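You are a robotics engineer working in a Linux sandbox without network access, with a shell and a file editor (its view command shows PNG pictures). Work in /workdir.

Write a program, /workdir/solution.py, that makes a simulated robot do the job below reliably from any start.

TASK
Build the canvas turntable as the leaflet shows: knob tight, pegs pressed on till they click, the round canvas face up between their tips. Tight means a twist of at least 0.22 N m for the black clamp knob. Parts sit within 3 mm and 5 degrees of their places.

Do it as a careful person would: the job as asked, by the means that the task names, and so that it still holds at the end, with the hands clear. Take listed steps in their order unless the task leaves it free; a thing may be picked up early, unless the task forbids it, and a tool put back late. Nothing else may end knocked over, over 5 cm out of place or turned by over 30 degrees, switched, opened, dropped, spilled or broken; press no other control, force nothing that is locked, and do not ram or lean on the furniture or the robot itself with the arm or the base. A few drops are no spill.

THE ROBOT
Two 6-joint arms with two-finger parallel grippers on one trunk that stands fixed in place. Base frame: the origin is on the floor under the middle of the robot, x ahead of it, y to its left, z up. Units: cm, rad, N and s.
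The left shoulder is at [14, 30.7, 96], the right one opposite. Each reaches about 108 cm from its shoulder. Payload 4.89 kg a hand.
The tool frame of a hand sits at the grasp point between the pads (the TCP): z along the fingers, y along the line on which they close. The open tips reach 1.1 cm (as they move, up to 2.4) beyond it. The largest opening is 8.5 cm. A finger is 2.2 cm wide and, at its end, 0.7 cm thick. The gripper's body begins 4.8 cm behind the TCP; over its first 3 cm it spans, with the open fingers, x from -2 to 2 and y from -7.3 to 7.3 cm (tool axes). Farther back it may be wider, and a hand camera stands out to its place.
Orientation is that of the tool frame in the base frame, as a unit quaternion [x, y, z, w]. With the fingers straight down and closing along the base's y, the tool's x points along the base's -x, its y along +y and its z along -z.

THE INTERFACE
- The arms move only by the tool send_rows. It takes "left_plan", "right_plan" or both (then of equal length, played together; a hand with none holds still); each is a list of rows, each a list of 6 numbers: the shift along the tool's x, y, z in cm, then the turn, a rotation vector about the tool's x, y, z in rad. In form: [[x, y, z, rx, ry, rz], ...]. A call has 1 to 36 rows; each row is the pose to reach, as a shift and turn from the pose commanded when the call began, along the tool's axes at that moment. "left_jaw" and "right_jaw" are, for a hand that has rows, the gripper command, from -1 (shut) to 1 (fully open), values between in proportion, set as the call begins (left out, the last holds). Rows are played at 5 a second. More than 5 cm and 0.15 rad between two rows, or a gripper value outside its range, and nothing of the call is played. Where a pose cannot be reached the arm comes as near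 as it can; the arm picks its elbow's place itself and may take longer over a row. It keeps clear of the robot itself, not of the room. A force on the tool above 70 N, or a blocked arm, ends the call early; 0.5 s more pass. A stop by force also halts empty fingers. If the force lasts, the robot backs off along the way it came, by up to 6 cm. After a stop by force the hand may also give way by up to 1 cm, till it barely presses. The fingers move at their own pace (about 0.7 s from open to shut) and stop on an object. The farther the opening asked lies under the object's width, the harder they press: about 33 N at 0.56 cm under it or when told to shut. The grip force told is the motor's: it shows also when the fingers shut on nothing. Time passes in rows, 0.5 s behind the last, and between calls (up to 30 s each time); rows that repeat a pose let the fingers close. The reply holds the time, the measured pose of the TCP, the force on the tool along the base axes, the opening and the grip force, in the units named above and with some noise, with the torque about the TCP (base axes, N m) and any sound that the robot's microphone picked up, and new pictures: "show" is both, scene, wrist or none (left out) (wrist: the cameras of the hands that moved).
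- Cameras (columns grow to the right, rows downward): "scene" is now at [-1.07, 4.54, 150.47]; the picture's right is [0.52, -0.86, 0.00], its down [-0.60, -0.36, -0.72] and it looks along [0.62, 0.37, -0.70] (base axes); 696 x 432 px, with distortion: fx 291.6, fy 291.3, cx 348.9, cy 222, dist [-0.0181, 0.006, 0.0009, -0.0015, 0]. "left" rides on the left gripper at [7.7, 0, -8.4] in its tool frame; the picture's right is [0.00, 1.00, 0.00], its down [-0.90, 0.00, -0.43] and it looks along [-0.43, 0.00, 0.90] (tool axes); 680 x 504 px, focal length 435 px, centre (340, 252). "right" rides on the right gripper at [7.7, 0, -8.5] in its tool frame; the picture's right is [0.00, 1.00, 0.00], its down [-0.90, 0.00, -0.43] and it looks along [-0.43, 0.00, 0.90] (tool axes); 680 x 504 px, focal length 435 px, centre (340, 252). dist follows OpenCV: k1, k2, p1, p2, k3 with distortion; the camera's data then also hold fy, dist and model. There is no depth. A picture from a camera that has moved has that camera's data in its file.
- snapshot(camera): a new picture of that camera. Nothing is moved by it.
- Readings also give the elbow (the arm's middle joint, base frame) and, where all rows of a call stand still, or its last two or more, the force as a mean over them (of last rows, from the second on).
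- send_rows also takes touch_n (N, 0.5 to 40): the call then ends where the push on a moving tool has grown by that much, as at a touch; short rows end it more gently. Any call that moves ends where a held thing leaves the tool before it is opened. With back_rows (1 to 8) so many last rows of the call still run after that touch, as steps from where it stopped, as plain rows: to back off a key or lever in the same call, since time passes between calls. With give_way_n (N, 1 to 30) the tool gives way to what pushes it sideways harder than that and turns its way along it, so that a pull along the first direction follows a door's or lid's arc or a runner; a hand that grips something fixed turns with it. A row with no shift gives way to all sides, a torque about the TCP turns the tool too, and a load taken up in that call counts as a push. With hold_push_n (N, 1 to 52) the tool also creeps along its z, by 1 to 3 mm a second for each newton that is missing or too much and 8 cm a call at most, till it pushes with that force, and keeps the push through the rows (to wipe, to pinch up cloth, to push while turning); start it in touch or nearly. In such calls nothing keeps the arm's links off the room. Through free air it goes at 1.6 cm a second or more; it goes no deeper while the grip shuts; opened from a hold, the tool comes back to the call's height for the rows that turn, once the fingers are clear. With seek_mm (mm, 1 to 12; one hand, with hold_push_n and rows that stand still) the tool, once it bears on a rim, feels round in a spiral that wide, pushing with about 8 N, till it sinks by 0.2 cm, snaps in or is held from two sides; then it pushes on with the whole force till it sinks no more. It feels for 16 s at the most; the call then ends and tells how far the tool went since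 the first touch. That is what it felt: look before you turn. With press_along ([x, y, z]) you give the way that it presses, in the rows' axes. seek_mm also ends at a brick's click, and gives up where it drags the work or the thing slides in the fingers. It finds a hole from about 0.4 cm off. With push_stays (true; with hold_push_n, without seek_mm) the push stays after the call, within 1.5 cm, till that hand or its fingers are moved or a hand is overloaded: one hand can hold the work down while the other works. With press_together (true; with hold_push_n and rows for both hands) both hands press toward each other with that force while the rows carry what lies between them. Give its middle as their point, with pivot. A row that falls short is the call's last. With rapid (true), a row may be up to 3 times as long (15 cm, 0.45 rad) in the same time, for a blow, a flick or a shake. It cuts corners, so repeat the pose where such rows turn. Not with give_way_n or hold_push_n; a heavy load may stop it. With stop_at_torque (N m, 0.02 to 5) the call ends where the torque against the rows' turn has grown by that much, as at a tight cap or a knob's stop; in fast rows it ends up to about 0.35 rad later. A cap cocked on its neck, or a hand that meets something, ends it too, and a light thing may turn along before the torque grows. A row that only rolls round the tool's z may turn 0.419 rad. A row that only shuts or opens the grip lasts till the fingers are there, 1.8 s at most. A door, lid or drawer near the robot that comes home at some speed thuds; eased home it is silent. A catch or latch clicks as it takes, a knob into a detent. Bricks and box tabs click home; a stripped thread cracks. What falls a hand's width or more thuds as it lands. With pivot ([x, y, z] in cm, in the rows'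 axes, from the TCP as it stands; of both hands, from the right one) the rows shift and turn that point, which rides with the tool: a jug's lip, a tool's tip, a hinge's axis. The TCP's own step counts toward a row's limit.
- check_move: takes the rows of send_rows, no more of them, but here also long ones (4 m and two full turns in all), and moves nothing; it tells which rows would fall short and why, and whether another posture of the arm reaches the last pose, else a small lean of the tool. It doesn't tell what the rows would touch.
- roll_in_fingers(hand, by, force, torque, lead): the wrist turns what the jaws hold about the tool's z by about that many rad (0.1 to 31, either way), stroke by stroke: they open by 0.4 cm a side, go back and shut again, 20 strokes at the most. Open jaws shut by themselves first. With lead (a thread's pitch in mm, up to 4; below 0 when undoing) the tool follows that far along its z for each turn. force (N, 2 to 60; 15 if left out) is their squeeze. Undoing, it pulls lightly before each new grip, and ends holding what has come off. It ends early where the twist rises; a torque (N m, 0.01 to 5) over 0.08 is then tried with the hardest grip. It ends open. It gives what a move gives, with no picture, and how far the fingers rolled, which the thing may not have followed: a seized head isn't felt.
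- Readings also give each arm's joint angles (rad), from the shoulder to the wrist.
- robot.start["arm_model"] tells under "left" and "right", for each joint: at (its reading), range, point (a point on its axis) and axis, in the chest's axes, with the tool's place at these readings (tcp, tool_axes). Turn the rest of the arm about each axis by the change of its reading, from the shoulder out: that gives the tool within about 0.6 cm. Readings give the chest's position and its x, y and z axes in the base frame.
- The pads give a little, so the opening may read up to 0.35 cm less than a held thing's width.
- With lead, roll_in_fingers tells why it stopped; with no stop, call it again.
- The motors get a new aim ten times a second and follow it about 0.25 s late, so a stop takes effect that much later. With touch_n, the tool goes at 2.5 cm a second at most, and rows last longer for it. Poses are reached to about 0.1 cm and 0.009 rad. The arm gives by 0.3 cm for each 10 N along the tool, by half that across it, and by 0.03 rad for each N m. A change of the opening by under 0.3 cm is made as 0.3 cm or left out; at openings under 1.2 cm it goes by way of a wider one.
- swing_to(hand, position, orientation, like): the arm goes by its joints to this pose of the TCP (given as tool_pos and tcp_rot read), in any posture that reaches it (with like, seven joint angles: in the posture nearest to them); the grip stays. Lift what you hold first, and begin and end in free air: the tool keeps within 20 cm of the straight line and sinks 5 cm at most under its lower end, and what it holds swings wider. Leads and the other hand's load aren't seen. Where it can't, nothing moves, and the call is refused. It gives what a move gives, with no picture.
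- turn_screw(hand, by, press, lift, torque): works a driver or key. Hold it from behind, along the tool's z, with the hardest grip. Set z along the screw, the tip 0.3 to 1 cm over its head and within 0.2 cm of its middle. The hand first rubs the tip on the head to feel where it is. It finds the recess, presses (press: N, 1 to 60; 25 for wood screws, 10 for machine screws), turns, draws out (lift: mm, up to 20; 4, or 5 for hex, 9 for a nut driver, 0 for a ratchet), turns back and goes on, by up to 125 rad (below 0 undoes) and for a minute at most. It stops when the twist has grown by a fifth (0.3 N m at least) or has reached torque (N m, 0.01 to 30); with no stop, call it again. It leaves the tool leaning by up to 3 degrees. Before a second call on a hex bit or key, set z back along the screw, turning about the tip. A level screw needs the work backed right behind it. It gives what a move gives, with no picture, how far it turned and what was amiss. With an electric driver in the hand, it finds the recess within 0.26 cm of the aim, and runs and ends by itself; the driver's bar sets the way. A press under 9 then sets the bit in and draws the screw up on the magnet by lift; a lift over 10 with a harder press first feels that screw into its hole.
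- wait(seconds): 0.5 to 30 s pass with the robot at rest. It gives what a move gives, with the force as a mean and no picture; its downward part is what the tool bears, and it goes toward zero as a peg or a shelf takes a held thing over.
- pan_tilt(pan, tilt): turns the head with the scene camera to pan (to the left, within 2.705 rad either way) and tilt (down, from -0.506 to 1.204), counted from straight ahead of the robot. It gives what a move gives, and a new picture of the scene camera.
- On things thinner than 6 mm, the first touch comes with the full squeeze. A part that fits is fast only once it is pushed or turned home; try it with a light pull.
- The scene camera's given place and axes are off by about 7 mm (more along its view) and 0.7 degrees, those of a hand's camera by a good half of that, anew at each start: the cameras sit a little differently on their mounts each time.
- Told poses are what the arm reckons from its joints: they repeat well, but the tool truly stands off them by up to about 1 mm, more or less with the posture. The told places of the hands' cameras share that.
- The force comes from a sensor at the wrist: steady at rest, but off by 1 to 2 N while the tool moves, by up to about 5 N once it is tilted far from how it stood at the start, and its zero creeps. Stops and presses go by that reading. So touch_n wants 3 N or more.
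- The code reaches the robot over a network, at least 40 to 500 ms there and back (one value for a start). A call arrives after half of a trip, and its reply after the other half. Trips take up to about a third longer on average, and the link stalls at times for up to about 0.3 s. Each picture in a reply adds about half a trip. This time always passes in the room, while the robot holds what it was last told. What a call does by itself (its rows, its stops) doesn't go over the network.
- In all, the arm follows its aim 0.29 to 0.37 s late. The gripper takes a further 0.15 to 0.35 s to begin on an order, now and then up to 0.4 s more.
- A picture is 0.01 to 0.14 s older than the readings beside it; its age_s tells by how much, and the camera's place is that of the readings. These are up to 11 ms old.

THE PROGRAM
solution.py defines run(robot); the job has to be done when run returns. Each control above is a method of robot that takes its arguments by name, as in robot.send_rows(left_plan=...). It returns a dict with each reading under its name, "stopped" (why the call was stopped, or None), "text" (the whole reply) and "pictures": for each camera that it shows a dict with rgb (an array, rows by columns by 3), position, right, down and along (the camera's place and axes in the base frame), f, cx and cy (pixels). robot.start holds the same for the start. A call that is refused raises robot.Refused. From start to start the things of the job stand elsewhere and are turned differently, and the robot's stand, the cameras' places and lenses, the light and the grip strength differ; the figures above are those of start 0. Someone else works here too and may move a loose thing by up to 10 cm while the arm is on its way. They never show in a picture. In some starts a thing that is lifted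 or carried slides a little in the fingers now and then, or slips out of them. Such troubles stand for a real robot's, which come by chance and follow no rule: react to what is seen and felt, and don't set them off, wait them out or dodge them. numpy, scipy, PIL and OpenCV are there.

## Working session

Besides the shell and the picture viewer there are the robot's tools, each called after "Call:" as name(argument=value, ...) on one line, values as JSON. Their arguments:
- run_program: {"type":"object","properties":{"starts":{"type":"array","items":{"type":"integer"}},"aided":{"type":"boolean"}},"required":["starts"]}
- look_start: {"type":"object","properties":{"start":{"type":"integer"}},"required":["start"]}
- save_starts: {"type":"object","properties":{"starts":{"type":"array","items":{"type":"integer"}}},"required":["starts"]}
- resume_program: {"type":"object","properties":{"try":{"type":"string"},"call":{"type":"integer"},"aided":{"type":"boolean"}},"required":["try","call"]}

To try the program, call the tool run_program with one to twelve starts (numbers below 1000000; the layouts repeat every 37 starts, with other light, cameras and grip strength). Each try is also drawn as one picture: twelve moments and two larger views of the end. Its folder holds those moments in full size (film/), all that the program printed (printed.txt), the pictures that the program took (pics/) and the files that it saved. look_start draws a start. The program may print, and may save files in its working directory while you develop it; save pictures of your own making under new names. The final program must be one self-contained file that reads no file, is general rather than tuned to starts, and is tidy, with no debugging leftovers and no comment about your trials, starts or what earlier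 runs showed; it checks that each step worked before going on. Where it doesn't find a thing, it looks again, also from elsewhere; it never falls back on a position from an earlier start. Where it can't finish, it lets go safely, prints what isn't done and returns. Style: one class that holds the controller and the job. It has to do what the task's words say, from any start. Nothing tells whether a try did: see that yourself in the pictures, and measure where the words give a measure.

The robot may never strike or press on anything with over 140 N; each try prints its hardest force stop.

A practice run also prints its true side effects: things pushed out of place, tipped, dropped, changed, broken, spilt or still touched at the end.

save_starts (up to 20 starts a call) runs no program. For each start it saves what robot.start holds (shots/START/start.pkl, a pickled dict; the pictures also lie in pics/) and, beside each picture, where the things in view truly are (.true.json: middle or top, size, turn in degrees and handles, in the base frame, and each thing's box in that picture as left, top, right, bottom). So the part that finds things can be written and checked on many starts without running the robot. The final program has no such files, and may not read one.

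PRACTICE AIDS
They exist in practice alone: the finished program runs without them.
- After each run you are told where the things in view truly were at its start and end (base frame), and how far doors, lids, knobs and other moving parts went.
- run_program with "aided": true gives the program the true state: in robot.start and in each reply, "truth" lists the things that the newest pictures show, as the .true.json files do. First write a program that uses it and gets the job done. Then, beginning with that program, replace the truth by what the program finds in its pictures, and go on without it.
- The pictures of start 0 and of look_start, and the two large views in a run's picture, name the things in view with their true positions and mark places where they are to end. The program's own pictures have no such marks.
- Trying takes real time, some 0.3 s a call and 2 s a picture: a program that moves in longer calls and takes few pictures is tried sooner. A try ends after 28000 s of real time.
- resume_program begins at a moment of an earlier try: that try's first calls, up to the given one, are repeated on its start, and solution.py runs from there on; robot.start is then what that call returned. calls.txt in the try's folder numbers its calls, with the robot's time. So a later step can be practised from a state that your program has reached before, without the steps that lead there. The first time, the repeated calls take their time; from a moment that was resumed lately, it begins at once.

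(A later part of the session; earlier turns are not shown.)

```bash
        return upright(point, yaw + bearing if name == "arm" else self.gap_heading())

    def gap_heading(self):
        easy = self.easy_heading(self.stand[:3, 3])
        return easy + wrap(yaw_of(self.stand) - easy, np.pi / 2)

    def target(self, view, piece):
        """The pose at which the held part has to end; a peg goes by the arm that carries it."""
        seat = self.place_of(piece)
        if piece[0] == "peg":
            arm = self.place_of(("arm", PARTS["arm"].seat - TABLE, ARM_RADIUS, piece[3]))
            view.blockers.append((self.built([p for p in self.pieces if p[0] in ("ring", "knob")]),
                                  self.stand))
            arm, support = fit(view, PARTS["arm"].shape, arm, [0.1, 0.1, 0, 0, 0, 0.02])
            if support > 0.5:
                seat[:2, 3] = carry(arm, [STUD_RADIUS - ARM_RADIUS, 0, 0])[:2]
        return seat

    def holding(self, pose):
        """The tool pose at which the held part has this pose."""
        return pose @ np.linalg.inv(self.held.grip)

    def part_height(self):
        return (self.tool @ self.held.grip)[2, 3]

    def insert(self, piece, feel):
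        """Threads the held part over its pin; tells whether it went on."""
        name, part = piece[0], PARTS[piece[0]]
        heading = yaw_of(self.holding(self.place_of(piece))) + np.pi
        view = self.look_at_turntable(heading, piece[2] * unit(piece[3]))
        if not self.held:
            return False
        seat = self.target(view, piece)
        for _ in range(3):
            self.move(self.holding(raised(seat, part.pin + 0.5 - part.seat)), 2.5)
            if not self.measure_grip(self.look()):
                return False
            now = self.tool @ self.held.grip
            if gap(now[:3, 3], seat[:3, 3]) < 0.25 and tilt_of(now) < 0.03:
                break
        above = pose_of(self.tool[:3, 3] + np.r_[seat[:2, 3] - now[:2, 3], part.pin - now[2, 3]],
                        self.tool[:3, :3])
        depths = np.r_[np.arange(-0.35, 0.4, 0.08), np.arange(0.5, part.pin - part.seat + 0.5, 0.25)]
        self.play([raised(above, -depth) for depth in depths], touch_n=4)
        if name == "washer" and self.part_height() < part.pin - 0.3:
            return True
        for _ in range(3):
            height = self.part_height()
            if height < part.seat + 0.12:
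                break
            if feel and height > part.pin - 0.35:
                self.push(12, seek_mm=4)
            else:
                self.push(6 if name in ("washer", "knob") else 12)
            if self.part_height() > height - 0.1:
                break
        self.ease_off()
        return self.part_height() < part.pin - 0.3 and self.reading["left_opening"] > part.width - 0.5

    def release(self):
        self.set_opening(PARTS[self.held.name].width + 1.3)
        self.held = None

    def seated(self, piece):
        """Looks whether the part lies in its place on the turntable."""
        name, before, others = piece[0], self.stand, self.built()
        self.pieces.append(piece)
        point = carry(self.stand, 0.5 * piece[2] * unit(piece[3]))
        point[2] = 81.2 if self.has("platter") else 78.4
        self.travel(viewpoint(point, self.gap_heading(), 22, 5))
        view = self.look()
        good = self.follow(view) or self.follow(view, wide=True)
        if good:
            view.blockers.append((others, self.stand))
            seat = self.place_of(piece)
            pose, support = fit(view, PARTS[name].shape, seat, [0.2, 0.2, 0.2, 0.02, 0.02, 0.02])
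            good = (support > 0.5 and gap(pose[:3, 3], seat[:3, 3]) < 0.25 and tilt_of(pose) < 0.07
                    and abs(pose[2, 3] - seat[2, 3]) < 0.5 and face_colour(view, name, pose) > 0.3)
        self.pieces.pop()
        if not good:
            self.stand = before
        return good

    def press_home(self, piece, force):
        """Presses with the fingertips on a part that is on its pin but not down."""
        part = PARTS[piece[0]]
        opening = max(part.width - 1.5, 1.4)
        top = 4.7 if piece[0] == "platter" else part.face[2]
        seat = self.place_of(piece)
        goal = pose_of(seat[:3, 3] + (top + finger_reach(opening)) * UP, fingers_down(self.gap_heading()))
        if piece[0] == "arm":
            goal[:3, :3] = fingers_down(self.gap_heading() + wrap(yaw_of(seat) - self.gap_heading(), np.pi))
        self.travel(raised(goal, part.pin - part.seat + 1.5), opening)
        self.move(goal, 0.3, touch_n=4)
        for _ in range(2):
            self.push(force, rows=8)
        self.ease_off()

    def click_peg(self):
        """Presses the held peg down, harder each time, until it clicks."""
        for force in (28, 40, 50):
            if not self.clicked:
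                self.push(force, rows=6)
        self.ease_off()

    def add(self, name):
        """Fetches a part and puts it on; tells whether it is in its place."""
        if not self.pick(name):
            return False
        if name == "platter":
            x, y, _ = self.stand[:3, 3] - self.bases["right"]
            self.stand = upright(self.stand[:3, 3], np.arctan2(y, x) - ROWS[0])
        piece, self.clicked = self.next_piece(name), False
        for attempt in range(4):
            if self.insert(piece, feel=attempt > 0):
                break
            if not self.held:
                return False
            self.move(raised(self.tool, 3), 1.0)
        else:
            self.put_back()
            return False
        if name == "peg":
            self.click_peg()
        self.release()
        if name == "knob":
            self.tighten()
            piece = (name, KNOB_HEIGHT - TABLE, 0.0, 0.0)
        if not self.seated(piece) or (name == "peg" and not self.clicked):
            self.press_home(piece, 50 if name == "peg" else 8)
            if not self.seated(piece):
                return False
            if name == "peg" and not self.clicked:
                print("A peg is in its place and was pressed hard, but no click was heard.")
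        self.pieces.append(piece)
        return True

    # The knob

    def steady_platter(self):
        """Sets the right hand's fingers loosely on both sides of the arm that points toward it."""
        x, y, _ = self.stand[:3, 3] - self.bases["right"]
        heading = np.arctan2(y, x) + wrap(yaw_of(self.stand) + ROWS[0] - np.arctan2(y, x), np.pi / 2)
        axes = fingers_down(heading, 0.9)
        tips = np.r_[self.stand[:2, 3], 81.25] - 8.4 * unit(heading)
        goal = pose_of(tips - 2.35 * axes[:, 2], axes)
        self.steadying = True
        self.move(pose_of(goal[:3, 3] - 16 * unit(heading) + 14 * UP, axes), hand="right", opening=5.0)
        self.move(raised(goal, 3), 2.5, hand="right")
        self.move(goal, 0.5, hand="right", touch_n=5)
        if self.tools["right"][2, 3] > goal[2, 3] + 0.45:
            raise RuntimeError("the right hand can't get at the platter")
        self.set_opening(2.6, "right")

    def free_platter(self):
        if self.steadying:
            self.set_opening(5.0, "right")
            tool = self.tools["right"]
            back = -14 * unit(yaw_of(tool) + np.pi) + 14 * UP
            away = pose_of(tool[:3, 3] + back, tool[:3, :3])
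            self.play(stretch(tool, raised(tool, 3), 1.5) + stretch(raised(tool, 3), away), "right")
            self.park_right_hand()
            self.steadying = False

    def roll(self, angle, step, lead=0.0, **options):
        """Turns the tool about its own axis, following a thread; tells whether it was stopped."""
        count = int(np.ceil(abs(angle) / step))
        angles = angle * np.arange(1, count + 1) / count
        return self.send([[0, 0, lead * a / (2 * np.pi), 0, 0, a] for a in angles], **options)

    def turn_left_over(self):
        """How far the left wrist can still turn clockwise."""
        return self.reading["left_joint angles"][6] + 2.8

    def regrip_knob(self):
        self.set_opening(5.4)
        self.roll(self.turn_left_over() - 5.6, 0.39)
        self.set_opening(0)

    def tighten(self):
        """Screws the knob down, stroke by stroke, until the wrist feels the twist."""
        knob, axis = PARTS["knob"], self.stand[:3, 3]
        height = knob.seat + knob.grip + finger_reach(knob.width)
        self.move(pose_of(np.r_[axis[:2], height], fingers_down(self.gap_heading())), 1.0)
        self.steady_platter()
        self.regrip_knob()
        self.push(5, rows=3)
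        for _ in range(14):
            if self.roll(self.turn_left_over(), 0.3, THREAD_PITCH, stop_at_torque=0.15):
                break
            self.regrip_knob()
        else:
            raise RuntimeError("the knob turns without getting tight")
        twist = 0.0
        for _ in range(25):
            if self.turn_left_over() < 0.15:
                self.regrip_knob()
            angle = np.clip(KNOB_TWIST - twist, 0.04, 0.14)
            self.send([[0, 0, 0, 0, 0, angle * share] for share in (0.3, 0.6, 1, 1, 1)])
            twist = self.reading["left_moment"][2]
            if twist > KNOB_TWIST:
                break
        else:
            raise RuntimeError("the knob doesn't get tight")
        self.set_opening(5.6)
        self.move(raised(self.tool, 5), 2.0)
        self.free_platter()

    # The canvas

    @staticmethod
    def sideways(heading, dip=0.0):
        """Tool axes with one finger above the other, the camera on the right."""
        return fingers_down(heading, np.pi / 2 - dip) @ turn(-np.pi / 2 * UP)

    def fingers_down_again(self):
        if self.tool[2, 2] > -0.5:
            self.move(raised(self.tool, max(100 - self.tool[2, 3], 0)))
            point = np.r_[self.stand[:2, 3], 103.0]
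            self.swing(pose_of(point, fingers_down(self.easy_heading(point))),
                       [-0.35, 0.1, 0, 1.8, 1.9, 1.57, 0])

    def pick_canvas(self):
        """Takes the canvas by its faces from between the walls of its rack; tells whether it is held."""
        pose = self.find("canvas")
        if pose[2, 3] < PARTS["canvas"].rest - 0.5:
            raise RuntimeError("the canvas lies flat, where no finger gets under it")
        heading = self.rack_heading - 0.09
        ahead, axes = unit(heading), self.sideways(heading, 0.31)
        bite = pose[:3, 3] + 0.8 * UP - 6.1 * ahead
        goal = pose_of(bite - 0.75 * axes[:, 2], axes)
        before = pose_of(goal[:3, 3] - 5 * ahead, axes)
        start = np.r_[pose[:2, 3] - 26 * unit(0.0)[:2], 104.0]
        self.travel(pose_of(start, fingers_down(self.easy_heading(start))), opening=3.6)
        self.swing(pose_of(goal[:3, 3] - 8 * ahead + 18 * UP, axes), [0.15, 0.7, 0, 1.6, 0.5, -2.3, -1.35])
        self.move(raised(before, 3))
        self.move(before, 0.6, touch_n=6)
        view = self.look()
        seen = sweep(view, PARTS["canvas"].shape, pose, [0.5, 0.5, 0.2, 0, 0, 0])
        seen, support = fit(view, PARTS["canvas"].shape, seen, [0.2, 0.2, 0.1, 0, 0, 0])
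        if support < 0.3 or self.move(goal, 0.5, touch_n=6):
            self.move(before, 1.0)
            return False
        self.set_opening(0)
        level = self.sideways(heading)
        self.move(pose_of(bite + 3.5 * UP - 0.75 * level[:, 2], level), 0.4)
        grip = np.linalg.inv(self.tool) @ upright(self.tool[:3, 3] + 6.85 * ahead - 0.8 * UP, heading)
        self.held = SimpleNamespace(name="canvas", grip=grip, source=upright(pose[:3, 3], heading),
                                    sure=False)
        return self.measure_grip(self.look())

    def add_canvas(self):
        """Lays the canvas between the tips of the pegs; tells whether it is in its place."""
        self.look_at_turntable(self.gap_heading())
        piece = self.next_piece("canvas")
        if not self.pick_canvas():
            self.fingers_down_again()
            return False
        seat = self.place_of(piece)
        high, over = raised(self.tool, 96 - self.tool[2, 3]), self.holding(raised(seat, 9.5))
        self.play(stretch(self.tool, high, 1.5) + stretch(high, over, 2.5) + [over] * 2)
        for height in (4.0, 1.6, 1.6):
            if not self.measure_grip(self.look()):
                self.fingers_down_again()
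                return False
            self.move(self.holding(raised(seat, height)), 1.5)
        now = self.tool @ self.held.grip
        goal = pose_of(self.tool[:3, 3] + seat[:3, 3] - now[:3, 3], self.tool[:3, :3])
        self.play([raised(goal, height) for height in np.arange(1.4, -0.5, -0.15)], touch_n=3)
        self.release()
        self.move(pose_of(self.tool[:3, 3] - 6 * self.tool[:3, 2], self.tool[:3, :3]), 1.0)
        self.fingers_down_again()
        if not self.seated(piece):
            return False
        self.pieces.append(piece)
        return True

    # The whole job

    def build(self):
        self.park_right_hand()
        self.find_foot()
        self.survey()
        while self.to_do:
            name = self.to_do[0]
            if not any(self.add_canvas() if name == "canvas" else self.add(name) for _ in range(5)):
                raise RuntimeError(f"the {name} won't go into its place")
            self.to_do.pop(0)

    def let_go(self):
        """Leaves both hands empty and clear of the work."""
        self.put_back()
        self.free_platter()


def run(robot):
    builder = TurntableBuilder(robot)
    try:
        builder.build()
        print("The turntable is built.")
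    except (RuntimeError, robot.Refused) as trouble:
        print(f"Stopped: {trouble}. Not done: {', '.join(builder.to_do)}.")
        builder.let_go()
E
cat > src/c_dev.py <<'E'


# ---- development harness (not part of the final program)
import pickle, time, traceback, sys
np.set_printoptions(precision=2, suppress=True, linewidth=200)
LOG = []; OUT = open('trace.txt', 'w'); STATE = {}
def say(*a):
    print(*a, file=OUT); OUT.flush()
def where():
    f = sys._getframe(2); names = []
    while f:
        if f.f_code.co_name in TurntableBuilder.__dict__ and f.f_code.co_name not in ('send', 'play', 'look', 'build'): names.append(f.f_code.co_name)
        f = f.f_back
    return '<'.join(names[:3])
class Proxy:
    def __init__(s, r): s.r = r; s.start = r.start; s.Refused = r.Refused; s.n = 0; s.last = r.start; s.out = open('log.pk', 'wb')
    def __getattr__(s, name):
        def call(**kw):
            s.n += 1
            if s.n > STATE.get('max', 1500): raise KeyboardInterrupt
            x = getattr(s.r, name)(**kw); w = where()
            if name == 'snapshot':
                pic = dict(x['pictures'][kw['camera']]); pic['png'] = cv2.imencode('.png', pic.pop('rgb'))[1]
                b = STATE['b']
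                pickle.dump(dict(n=s.n, where=w, pic=pic, truth=x.get('truth'), opening=s.last['left_opening'], state={k: v for k, v in b.__dict__.items() if k not in ('robot', 'reading')}), s.out); s.out.flush()
                STATE['truth'] = x.get('truth'); say(f'#{s.n} LOOK {w}')
            else:
                s.last = x; h = 'right' if 'right_plan' in kw else 'left'
                ex = [l[:110] for l in x['text'].split('\n') if not l.startswith(('left_', 'right_', 'chest', 'head ', 'clock', 'left joints', 'right joints'))]
                op = {k: (round(v, 2) if isinstance(v, float) else v) for k, v in kw.items() if not k.endswith('plan') and k not in ('press_along', 'position', 'orientation', 'like')}
                say(f"#{s.n} t{x['clock']} {w} n{len(kw.get(h+'_plan', []))} {op or ''} {h[0]}{x[h+'_tool_pos']} F{x[h+'_ft_force']} Mz{x[h+'_moment'][2]} w{x[h+'_opening']} j7 {x[h+'_joint angles'][6]}", *ex)
            return x
        return call
def short(v):
    if isinstance(v, np.ndarray) and v.shape == (4, 4): return f'P{v[:3,3]} yaw{np.degrees(yaw_of(v)):.1f} tilt{np.degrees(min(tilt_of(v),np.pi-tilt_of(v))):.1f}'
    if isinstance(v, (tuple, list)): return '(' + ' '.join(short(x) for x in v) + ')'
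    if isinstance(v, SimpleNamespace): return '~'
    if isinstance(v, float): return f'{v:.2f}'
    return str(v)
FITS = []
_fit = fit
def fit(*a, **k):
    r = _fit(*a, **k); FITS.append(r[1]); return r
def tr(name):
    t = STATE.get('truth') or []
    return [(x['centre'], x['yaw'], x['tilt']) for x in t if x['name'].endswith(' ' + name)]
def spy(name, extra=None):
    f = getattr(TurntableBuilder, name)
    def g(self, *a, **k):
        n = len(FITS); r = f(self, *a, **k)
        say('   ', name, short(a), '->', short(r), 'sup', np.array(FITS[n:][-4:]), extra(self, a, r) if extra else '')
        return r
    setattr(TurntableBuilder, name, g)
def grip_info(s, a, r):
    if not s.held: return 'LOST'
    g = s.held.grip; p = a[0].tool @ g; t = min(tr(s.held.name) or [([0, 0, 0],)], key=lambda x: np.linalg.norm(x[0] - p[:3, 3]))
    return f'grip {g[:3,3]} tilt {np.degrees(g[:3,2]).round(1)[:2] if s.held.name!="canvas" else np.degrees(g[:3,2]).round(1)[::2]} at {p[:3,3]} true {t}'
spy('measure_grip', grip_info); spy('follow', lambda s, a, r: f'{short(s.stand)} true {tr("foot")} {tr("platter") if s.has("platter") else ""}')
spy('find', lambda s, a, r: min(tr(a[0]) or [([0, 0, 0],)], key=lambda x: np.linalg.norm(x[0] - r[:3, 3])))
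spy('target'); spy('insert', lambda s, a, r: s.held and round(s.part_height(), 2)); spy('seated', lambda s, a, r: tr(a[0][0])); spy('pick'); spy('pick_canvas')
spy('calibrate', lambda s, a, r: f'{s.mount[:3,3]} {np.degrees(Rotation.from_matrix(s.mount[:3,:3]).as_rotvec())}')
spy('survey', lambda s, a, r: {k: [p[:3, 3].round(1).tolist() for p in v] for k, v in s.loose.items()})
def summary(name):
    f = getattr(TurntableBuilder, name)
    def g(self, *a):
        r = f(self, *a); line = f"{a[0] if a else 'canvas'}{'' if r else ' FAILED'}@{self.robot.n}"; say('=====', line); print(line, end=' ')
        pickle.dump({k: v for k, v in self.__dict__.items() if k not in ('robot', 'reading')}, open(f'state{self.robot.n}.pkl', 'wb'))
        return r
    setattr(TurntableBuilder, name, g)
summary('add'); summary('add_canvas')
_init = TurntableBuilder.__init__
def __init(self, robot):
    _init(self, robot); STATE['b'] = self
TurntableBuilder.__init__ = __init
_run = run
def run(robot):
    try: _run(Proxy(robot))
    except BaseException: say(traceback.format_exc()); print(traceback.format_exc()[-600:])
E
cat > mk.sh <<'E'
#!/bin/sh
cd /workdir
if [ "$1" = final ]; then cat src/a_vision.py src/b_job.py > solution.py; else cat src/a_vision.py src/b_job.py src/c_dev.py $2 > solution.py; fi
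python3 -m py_compile solution.py && wc -l solution.py
E
chmod +x mk.sh; ./mk.sh dev; python3 -m pyflakes solution.py 2>&1 | head; head -5 runs/012_start38/calls.txt | cut -c1-200; ls runs/012_start38 runs/012_start38/pics | head -20
```

```text
1278 solution.py
python3.13: No module named pyflakes
1 2.7 s send_rows
2 2.9 s snapshot
3 6.4 s send_rows
4 6.5 s snapshot
5 10.0 s send_rows
runs/012_start38:
calls.txt
film
film.png
log.pkl
pics
printed.txt
solution.py

runs/012_start38/pics:
000_left.json
000_left.png
000_right.json
000_right.png
000_scene.json
000_scene.png
002_left.json
002_left.png
005_left.json
005_left.png
```

```bash
cd /workdir && ls && cat mk.sh && wc -l src/*.py && cat src/a_vision.py
```

```text
__pycache__
dev
mk.sh
pics
runs
shots
solution.py
src
start0
tab.py
v.png
v2.png
v3.png
#!/bin/sh
cd /workdir
if [ "$1" = final ]; then cat src/a_vision.py src/b_job.py > solution.py; else cat src/a_vision.py src/b_job.py src/c_dev.py $2 > solution.py; fi
python3 -m py_compile solution.py && wc -l solution.py
  447 src/a_vision.py
  753 src/b_job.py
   78 src/c_dev.py
 1278 total
"""Builds the canvas turntable with the left hand; the right hand only steadies the platter.

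Lengths are in cm, angles in rad, forces in N.  A pose is a 4 x 4 matrix.  Every part is found by
its colour and measured by fitting the edges of its model to a picture of the left hand's camera.
"""
from types import SimpleNamespace

import cv2
import numpy as np
from scipy.ndimage import map_coordinates, maximum_filter
from scipy.optimize import least_squares
from scipy.spatial.transform import Rotation

# ---------------------------------------------------------------------------------------- geometry

UP = np.array([0.0, 0.0, 1.0])
CAMERA_PLACE = np.array([7.7, 0.0, -8.4])
CAMERA_AXES = Rotation.from_euler("YZ", [-0.4458, np.pi / 2]).as_matrix()


def pose_of(position=(0, 0, 0), axes=np.eye(3)):
    pose = np.eye(4)
    pose[:3, :3], pose[:3, 3] = axes, position
    return pose


def turn(vector):
    return Rotation.from_rotvec(vector).as_matrix()


def upright(position, yaw=0.0):
    return pose_of(position, turn(yaw * UP))


def carry(pose, points):
    return np.asarray(points) @ pose[:3, :3].T + pose[:3, 3]


def unit(angle):
    return np.array([np.cos(angle), np.sin(angle), 0.0])


def wrap(angle, period=2 * np.pi):
    return (angle + period / 2) % period - period / 2


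def yaw_of(pose):
    return np.arctan2(pose[1, 0], pose[0, 0])


def tilt_of(pose):
    return np.arccos(np.clip(pose[2, 2], -1, 1))


def gap(a, b):
    """Level distance of two points."""
    return np.hypot(a[0] - b[0], a[1] - b[1])


def fingers_down(heading, lean=0.0):
    """Tool axes with the camera facing `heading` and the fingers leaning that way by `lean`."""
    return turn(heading * UP) @ turn([0, -lean, 0]) @ np.diag([-1.0, 1.0, -1.0])


def finger_reach(opening):
    """How far the fingertips stand beyond the TCP."""
    return 2.4 - 5.7 * (1 - np.sqrt(1 - ((opening / 2 - 0.55) / 5.7) ** 2))


def raised(pose, height):
    return pose_of(pose[:3, 3] + height * UP, pose[:3, :3])


def stretch(start, goal, step=4.0, swing=0.0):
    """Poses along the line from start to goal, which first turn by `swing` about the vertical."""
    shift, axes = goal[:3, 3] - start[:3, 3], start[:3, :3]
    rest = Rotation.from_matrix((turn(swing * UP) @ axes).T @ goal[:3, :3]).as_rotvec()
    count = np.ceil(max(np.linalg.norm(shift) / step, (abs(swing) + np.linalg.norm(rest)) / 0.135))
    return [pose_of(start[:3, 3] + s * shift, turn(s * swing * UP) @ axes @ turn(s * rest))
            for s in np.arange(1, count + 1) / max(count, 1)]


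def viewpoint(point, heading, height, ahead, lean=0.0):
    """The tool pose that puts the camera `height` above a point and `ahead` behind it."""
    axes = fingers_down(heading, lean)
    return pose_of(point + height * UP - ahead * unit(heading) - axes @ CAMERA_PLACE, axes)


# ------------------------------------------------------------------------------------------ models


def model(posts=(), rings=(), slabs=()):
    """Upright cylinders (x, y, r, z0, z1), level circles (x, y, r, z), boxes (yaw, low, high)."""
    return SimpleNamespace(posts=list(posts), rings=list(rings), slabs=list(slabs))


def joined(*pieces):
    """One model of several, each given as (model, height, radius, bearing)."""
    whole = model()
    for piece, z, radius, yaw in pieces:
        pose, shift = upright(radius * unit(yaw), yaw), np.array([radius, 0, z])
        for x, y, r, z0, z1 in piece.posts:
            whole.posts.append((*carry(pose, [x, y, 0])[:2], r, z0 + z, z1 + z))
        for x, y, r, z0 in piece.rings:
            whole.rings.append((*carry(pose, [x, y, 0])[:2], r, z0 + z))
        whole.slabs += [(yaw, low + shift, high + shift) for _, low, high in piece.slabs]
    return whole


def finger_model(opening):
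    """Rough boxes round the fingers and their links, in the tool's frame."""
    half, tip = opening / 2, finger_reach(opening)
    boxes = [(1.2, half - 0.08, half + 0.9, 0.05), (1.2, half, half + 1.6, -1.0),
             (1.7, half + 0.2, half + 2.8, -3.0), (2.0, half + 0.2, 7.5, -4.6)]
    return model(slabs=[(yaw, np.array([-x, y0, -9.0]), np.array([x, y1, tip + end]))
                        for x, y0, y1, end in boxes for yaw in (0, np.pi)])


TABLE, BOARD = 74.0, 74.9
ROWS = np.pi / 4 + np.pi / 2 * np.arange(4)
PINS = [radius * unit(row)[:2] for row in ROWS for radius in (3.8, 5.8)]
ARM_RADIUS, STUD_RADIUS = 4.8, 8.3


def part(shape, rest, face, colour, width=0.0, grip=0.0, seat=0.0, pin=0.0):
    """A model with its origin at the middle of its underside, and what the job needs to know.

    rest: its height as laid out; face: (inner radius, outer radius, height) of the face it is known
    by; colour: ranges of hue, chroma and lightness of that face; width, grip: the opening and the
    fingertips' height when it is held; seat, pin: its height on the turntable, and the top of the
    pin that it goes over.
    """
    return SimpleNamespace(shape=shape, rest=rest, face=face, colour=colour, width=width,
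                           grip=grip, seat=seat, pin=pin)


ANY = (-9, 9)
PARTS = {
    "foot": part(model([(0, 0, 7.5, 0, 1.2), (0, 0, 0.6, 3.0, 6.25)], [(0, 0, 0.44, 6.4)]),
                 TABLE, (2.5, 7.5, 1.2), ((2.9, 4.1), (0.1, 9), ANY)),
    "washer": part(model([(0, 0, 1.78, 0, 0.4)], [(0, 0, 0.7, 0.4)]),
                   75.7, (0.9, 1.8, 0.4), ((0.77, 1.05), (0.45, 9), ANY), 3.6, -0.05, 77.0, 80.4),
    "bearing": part(model([(0, 0, 1.58, 0, 1.0)], [(0, 0, r, 1.0) for r in (0.68, 0.91, 1.37)]),
                    BOARD, (0.95, 1.6, 1.0), ((-0.45, 0.5), (0.1, 9), ANY), 3.2, 0.2, 77.4, 80.4),
    "platter": part(model([(0, 0, 6.98, 2.2, 2.8), (0, 0, 1.3, 2.8, 4.68), (0, 0, 0.39, 4.7, 5.95)]
                          + [(x, y, 0.29, 2.8, 3.88) for x, y in PINS]),
                    75.7, (1.5, 7.0, 2.8), (ANY, (0, 0.14), (-0.6, 9)), 2.6, 3.05, 78.4, 80.4),
    "arm": part(model([(3.5, 0, 0.3, 0.8, 1.7)], [(x, 0, 0.33, 0.8) for x in (-1, 1)],
                      [(0, np.array([-3.2, -1.1, 0]), np.array([5.0, 1.1, 0.8]))]),
                75.7, (0, 1.1, 0.8), ((4.6, 5.45), (0.3, 9), ANY), 2.2, 0.08, 81.2, 82.4),
    "ring": part(model([(0, 0, 2.89, 0, 1.2)], [(0, 0, 1.36, 1.2)]),
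                 BOARD, (1.6, 2.9, 1.2), ((1.06, 1.4), (0.55, 9), ANY), 5.8, 0.2, 82.0, 83.1),
    "knob": part(model([(0, 0, 2.05, 0.56, 1.8)], [(0, 0, 0.41, 1.8)]),
                 BOARD, (0.6, 2.08, 1.8), (ANY, (0, 0.16), (-9, -0.55)), 4.1, 0.5, 84.0, 84.5),
    "peg": part(model([(0, 0, 1.2, 0, 3.7)], [(0, 0, 0.3, 4.7)]),
                BOARD, (0, 1.2, 3.7), ((0.45, 0.88), (0.55, 9), ANY), 2.4, 1.0, 82.0, 83.0),
    "canvas": part(model([(0, 0, 7.6, 0, 1.6)]),
                   78.9, (0, 7.6, 1.6), (ANY, (0, 0.12), (-0.6, 9)), 1.6, 0.0, 85.7, 86.7),
}


def hidden(shape, points, eye, margin=-0.04):
    """Which of the points the model hides from the eye, all in the model's frame."""
    rays = eye - points + 1e-9
    result = np.zeros(len(points), bool)
    for x, y, r, z0, z1 in shape.posts:
        ends = (np.array([[z0 - margin], [z1 + margin]]) - points[:, 2]) / rays[:, 2]
        near, far = np.maximum(ends.min(0), 0), np.minimum(ends.max(0), 1)
        off, level = points[:, :2] - (x, y), rays[:, :2]
        along = np.clip(-(off * level).sum(1) / (level * level).sum(1), near, far)
        result |= (far > near) & (np.hypot(*(off + along[:, None] * level).T) < r + margin)
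    for yaw, low, high in shape.slabs:
        axes = turn(yaw * UP)
        ends = (np.array([low - margin, high + margin])[:, None] - points @ axes) / (rays @ axes)
        result |= np.maximum(ends.min(0).max(1), 0) < np.minimum(ends.max(0).min(1), 1)
    return result


def outline(shape, eye, spacing):
    """Points and directions along those edges of the model that the eye can see."""
    circles, lines, points, ways = list(shape.rings), [], [], []
    for x, y, r, z0, z1 in shape.posts:
        circles += [(x, y, r, z0), (x, y, r, z1)]
        distance = gap(eye, (x, y))
        if distance > 1.5 * r:
            for side in (-1, 1):
                angle = np.arctan2(eye[1] - y, eye[0] - x) + side * np.arccos(r / distance)
                foot = np.array([x, y, 0]) + r * unit(angle)
                lines.append((foot + z0 * UP, foot + z1 * UP))
    for yaw, low, high in shape.slabs:
        corners = [turn(yaw * UP) @ [a[0], b[1], 0]
                   for a, b in ((low, low), (high, low), (high, high), (low, high))]
        lines += [(corners[i - 1] + z * UP, corners[i] + z * UP)
                  for i in range(4) for z in (low[2], high[2])]
    for x, y, r, z in circles:
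        angles = np.linspace(0, 2 * np.pi, int(np.clip(6.3 * r / spacing, 14, 90)), endpoint=False)
        c, s = np.cos(angles), np.sin(angles)
        points.append(np.c_[x + r * c, y + r * s, z + 0 * c])
        ways.append(np.c_[-s, c, 0 * c])
    for a, b in lines:
        length = np.linalg.norm(b - a)
        seen = np.linalg.norm(np.cross(b - a, eye - a)) / np.linalg.norm(eye - a)
        count = int(min(seen / spacing, 30))
        points.append(a + np.outer((np.arange(count) + 0.5) / max(count, 1), b - a))
        ways.append(np.tile((b - a) / length, (count, 1)))
    points, ways = np.vstack(points), np.vstack(ways)
    shown = ~hidden(shape, points, eye)
    return points[shown], ways[shown]


# ------------------------------------------------------------------------------------------ vision


def told_camera(picture):
    axes = np.c_[picture["right"], picture["down"], picture["along"]]
    return pose_of(picture["position"], Rotation.from_matrix(axes).as_matrix())


def view_of(picture, bracket, mount, opening):
    """A picture with its colours and edges worked out.

    bracket: the camera's told pose on the tool; mount: its true pose, seen from the told one.
    """
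    told = told_camera(picture)
    tool = told @ np.linalg.inv(bracket)
    smooth = cv2.GaussianBlur(picture["rgb"].astype(np.float32), (0, 0), 0.8)
    logs = np.log(smooth + 8)
    tone = np.dstack([logs[..., 0] - logs[..., 1], logs[..., 1] - logs[..., 2], logs.mean(2)])
    grey = (np.abs(tone[..., :2]).max(2) < 0.17) & (tone[..., 2] > 4.2) & (smooth.max(2) < 245)
    if grey.mean() > 0.02:
        tone -= np.median(tone[grey], 0)
    else:
        tone -= (0, 0.04, np.median(tone[..., 2]))
    colour = np.dstack([np.arctan2(tone[..., 1], tone[..., 0]),
                        np.hypot(tone[..., 0], tone[..., 1]), tone[..., 2]])
    slopes = slopes_of(24 * np.sqrt(smooth + 4))
    noise = max(np.median(np.sqrt((slopes ** 2).sum((2, 3)))), 0.8)
    return SimpleNamespace(told=told, camera=told @ mount, tool=tool, f=picture["f"],
                           centre=np.array([picture["cx"], picture["cy"]]), smooth=smooth,
                           colour=colour, slopes=slopes, noise=noise, edges=edges_of(slopes, noise),
                           blockers=[(finger_model(opening), tool)])


def slopes_of(image):
    return np.stack([cv2.Sobel(image, cv2.CV_32F, 1, 0) / 8,
                     cv2.Sobel(image, cv2.CV_32F, 0, 1) / 8], -1)


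def edges_of(slopes, noise):
    """Edge strength (0 to 1) and doubled edge angle of each pixel, as a complex number."""
    doubled = ((slopes[..., 0] + 1j * slopes[..., 1]) ** 2).sum(2)
    return doubled / (np.abs(doubled) + (3 * noise) ** 2)


def project(view, points):
    local = (points - view.camera[:3, 3]) @ view.camera[:3, :3]
    return local[..., :2] / np.maximum(local[..., 2:], 0.1) * view.f + view.centre


def in_sight(view, points):
    """Which points lie in the picture and aren't behind the fingers or what they hold."""
    pixels = project(view, points)
    result = ((pixels > 3) & (pixels < np.array(view.edges.shape[::-1]) - 4)).all(1)
    for shape, pose in view.blockers:
        back = np.linalg.inv(pose)
        result &= ~hidden(shape, carry(back, points), carry(back, view.camera[:3, 3]), 0.04)
    return result


def painted(view, colour):
    """Which pixels have this colour."""
    (first, last), chroma, light = colour
    hue, strength, lightness = np.moveaxis(view.colour, 2, 0)
    return (((hue - first) % (2 * np.pi) < last - first) & (strength >= chroma[0])
            & (strength < chroma[1]) & (lightness > light[0]) & (lightness < light[1]))


def edge_samples(view, shape, pose):
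    """The model's visible edge points: pixels, normals, and the pixels' change with the pose."""
    eye = carry(np.linalg.inv(pose), view.camera[:3, 3])
    points, ways = outline(shape, eye, 3.5 * np.linalg.norm(eye) / view.f)
    points, ways = carry(pose, points), ways @ pose[:3, :3].T
    shown = in_sight(view, points)
    points, ways = points[shown], ways[shown]
    pixels = project(view, points)
    along = project(view, points + 0.01 * ways) - pixels
    normals = along[:, ::-1] * (1, -1) / (np.hypot(*along.T)[:, None] + 1e-12)
    moves = [axis + 0 * points for axis in pose[:3, :3].T]
    moves += [np.cross(axis, points - pose[:3, 3]) for axis in pose[:3, :3].T]
    change = np.stack([project(view, points + 1e-3 * move) - pixels for move in moves], -1) / 1e-3
    return pixels, normals, change


def nudged(pose, step):
    return pose @ pose_of(step[:3], turn(step[3:]))


def sweep(view, shape, pose, spans):
    """The pose on a grid within ±spans (the model's x, y, z and turns) whose edges match best."""
    pixels, normals, change = edge_samples(view, shape, pose)
    if len(pixels) < 15:
        return pose
    some = slice(None, None, 1 + len(pixels) // 260)
    pixels, normals, change = pixels[some], normals[some], change[some]
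    speed = np.sqrt((change ** 2).sum(1).mean(0))
    counts = np.ceil(np.asarray(spans) * speed / 1.5)
    while np.prod(2 * counts + 1) > 9000:
        counts = np.floor(counts * 0.9)
    ticks = [np.linspace(-span, span, 2 * int(n) + 1) * (n > 0) for span, n in zip(spans, counts)]
    steps = np.stack(np.meshgrid(*ticks), -1).reshape(-1, 6)
    moved = (pixels[..., None] + change @ steps.T + 0.5).astype(int)
    rows, columns = view.edges.shape
    found = view.edges[moved[:, 1].clip(0, rows - 1), moved[:, 0].clip(0, columns - 1)]
    score = ((normals[:, 0] - 1j * normals[:, 1]) ** 2 @ found).real
    return nudged(pose, steps[score.argmax()])


def edge_offsets(view, pixels, normals, reach):
    """How far along each normal the likeliest edge lies, and how clear it is (0 to 1)."""
    offsets = np.arange(-reach - 1, reach + 1.1, 0.5)
    spots = (pixels[:, None] + offsets[:, None] * normals[:, None]).astype(np.float32)
    slopes = [cv2.remap(np.ascontiguousarray(view.slopes[..., i]), spots[..., 0], spots[..., 1],
                        cv2.INTER_CUBIC) for i in (0, 1)]
    across = np.linalg.norm(slopes[0] * normals[:, :1, None] + slopes[1] * normals[:, 1:, None], axis=2)
    left, middle, right = across[:, :-2], across[:, 1:-1], across[:, 2:]
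    clear = middle ** 2 / (middle ** 2 + (3 * view.noise) ** 2) * (middle > left) * (middle >= right)
    best = (clear * middle ** 0.25 * np.exp(-0.5 * (offsets[1:-1] / reach) ** 2)).argmax(1)
    left, middle, right, clear = (a[np.arange(len(best)), best] for a in (left, middle, right, clear))
    between = 0.25 * (right - left) / np.maximum(2 * middle - left - right, 1e-6)
    return offsets[1:-1][best] + between.clip(-0.5, 0.5), clear


def fit(view, shape, pose, spread, reaches=(3, 2, 1.5, 1.5)):
    """Refines a pose, which may be off by about `spread`; gives it with the share of edges found."""
    spread, total, support = np.asarray(spread, float), np.zeros(6), 0.0
    for reach in reaches:
        pixels, normals, change = edge_samples(view, shape, pose)
        if len(pixels) < 15:
            return pose, 0.0
        offsets, clear = edge_offsets(view, pixels, normals, reach)
        rows = np.einsum("ni,nij->nj", normals, change) * spread
        step, misses = np.zeros(6), offsets
        for _ in range(5):
            weights = clear / (1 + (misses / (0.4 * reach)) ** 2) ** 2
            step = np.linalg.solve(rows.T @ (weights[:, None] * rows) + np.eye(6),
                                   rows.T @ (weights * offsets) - total)
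            misses = offsets - rows @ step
        pose, total = nudged(pose, step * spread), total + step
        support = np.mean(clear * np.exp(-0.5 * (misses / 0.9) ** 2))
    return pose, support


def face_colour(view, name, pose):
    """The share of a part's face that shows the part's colour, of what is in sight."""
    inner, outer, height = PARTS[name].face
    spots = np.array([(inner + share * (outer - inner)) * unit(angle) + height * UP
                      for share in (0.15, 0.35, 0.6) for angle in np.arange(0, 6.28, 0.3)])
    spots = carry(pose, spots)
    shown = in_sight(view, spots)
    if shown.mean() < 0.3:
        return 0.0
    columns, rows = project(view, spots[shown]).round().astype(int).T
    return painted(view, PARTS[name].colour)[rows, columns].mean()


def from_above(view, height, cell):
    """The picture laid flat on a level plane: the cells' places, and their pixels for cv2.remap."""
    eye = view.camera[:3, 3]
    drop = eye[2] - height
    middle = eye + 0.7 * drop * view.camera[:3, 2]
    ticks = np.arange(-0.9 * drop, 0.9 * drop, cell)
    places = np.dstack(np.broadcast_arrays(middle[0] + ticks, middle[1] + ticks[:, None], height))
    return places, project(view, places).astype(np.float32)


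def round_guesses(view, name, base):
    """Poses at which a circle of the part's size, filled with its colour, shows."""
    inner, outer, height = PARTS[name].face
    radius = 9 if outer < 2 else 14
    cell = outer / radius
    places, pixels = from_above(view, base + height, cell)
    blur = max(0.5 * cell * view.f / (view.camera[2, 3] - base), 0.3)
    flat = cv2.remap(cv2.GaussianBlur(view.smooth, (0, 0), blur), pixels, None, cv2.INTER_LINEAR,
                     borderMode=cv2.BORDER_REPLICATE)
    edges = edges_of(slopes_of(24 * np.sqrt(flat + 4)), view.noise)
    paint = cv2.remap(painted(view, PARTS[name].colour).astype(np.float32), pixels, None,
                      cv2.INTER_LINEAR)
    ticks = np.arange(-radius - 3, radius + 4)
    spots = ticks + 1j * ticks[:, None]
    rim = np.exp(-0.5 * (np.abs(spots) - radius) ** 2)
    rim = rim / rim.sum() * np.exp(2j * np.angle(spots))
    face = (np.abs(spots) >= inner / cell) & (np.abs(spots) < radius - 1)
    score = cv2.filter2D(edges.real, -1, rim.real) + cv2.filter2D(edges.imag, -1, rim.imag)
    score *= np.minimum(cv2.filter2D(paint, -1, face / face.sum()) / 0.6, 1)
    peaks = (score == maximum_filter(score, radius)) & (score > 0.2)
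    return [upright(place - height * UP) for place in places[peaks][np.argsort(-score[peaks])[:7]]]


def arm_guesses(view, base):
    """Poses, either way round, of the purple patches that have an arm's size."""
    places, pixels = from_above(view, base + 0.7, 0.1)
    paint = cv2.remap(painted(view, PARTS["arm"].colour).astype(np.uint8), pixels, None,
                      cv2.INTER_NEAREST)
    guesses = []
    for contour in cv2.findContours(paint, cv2.RETR_EXTERNAL, cv2.CHAIN_APPROX_SIMPLE)[0]:
        middle, sides, angle = cv2.minAreaRect(contour)
        if 72 < max(sides) < 96 and 17 < min(sides) < 36:
            yaw = np.radians(angle) + np.pi / 2 * (sides[1] > sides[0])
            middle = places[0, 0] + (0.1 * middle[0], 0.1 * middle[1], -0.7)
            guesses += [upright(middle - 0.9 * unit(way), way) for way in (yaw, yaw + np.pi)]
    return guesses


def detect(view, name, base, least=0.55):
    """The level parts of this kind at about this height, best first, each with its support."""
    shape, found = PARTS[name].shape, []
    for guess in arm_guesses(view, base) if name == "arm" else round_guesses(view, name, base):
        slack, twist = max(0.35, PARTS[name].face[1] / 12), 0.0
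        if name == "platter":
            guess = sweep(view, shape, guess, [slack, slack, 0, 0, 0, 0])
            guess, slack, twist = best_turn(view, shape, guess), 0.2, 0.04
        elif name == "arm":
            slack, twist = 0.5, 0.03
        pose = sweep(view, shape, guess, [slack, slack, 0, 0, 0, twist])
        pose, support = fit(view, shape, pose, [1, 1, 0.2, 0, 0, twist])
        if support > least and (name == "arm" or face_colour(view, name, pose) > 0.4):
            found.append((support, pose))
    distinct = []
    for support, pose in sorted(found, key=lambda entry: -entry[0]):
        if all(gap(pose[:3, 3], other[:3, 3]) > 2.1 for _, other in distinct):
            distinct.append((support, pose))
    return distinct


def match(view, shape, pose):
    """How well the picture's edges follow the model's, from -1 to 1."""
    pixels, normals, _ = edge_samples(view, shape, pose)
    if len(pixels) < 15:
        return -1.0
    columns, rows = pixels.round().astype(int).T
    return np.mean(((normals[:, 0] - 1j * normals[:, 1]) ** 2 * view.edges[rows, columns]).real)


def best_turn(view, shape, pose, period=np.pi / 2):
    """The pose turned about its own axis to where the model matches best."""
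    turned = [pose @ upright((0, 0, 0), yaw) for yaw in np.arange(0, period, 0.04)]
    return max(turned, key=lambda trial: match(view, shape, trial))
```

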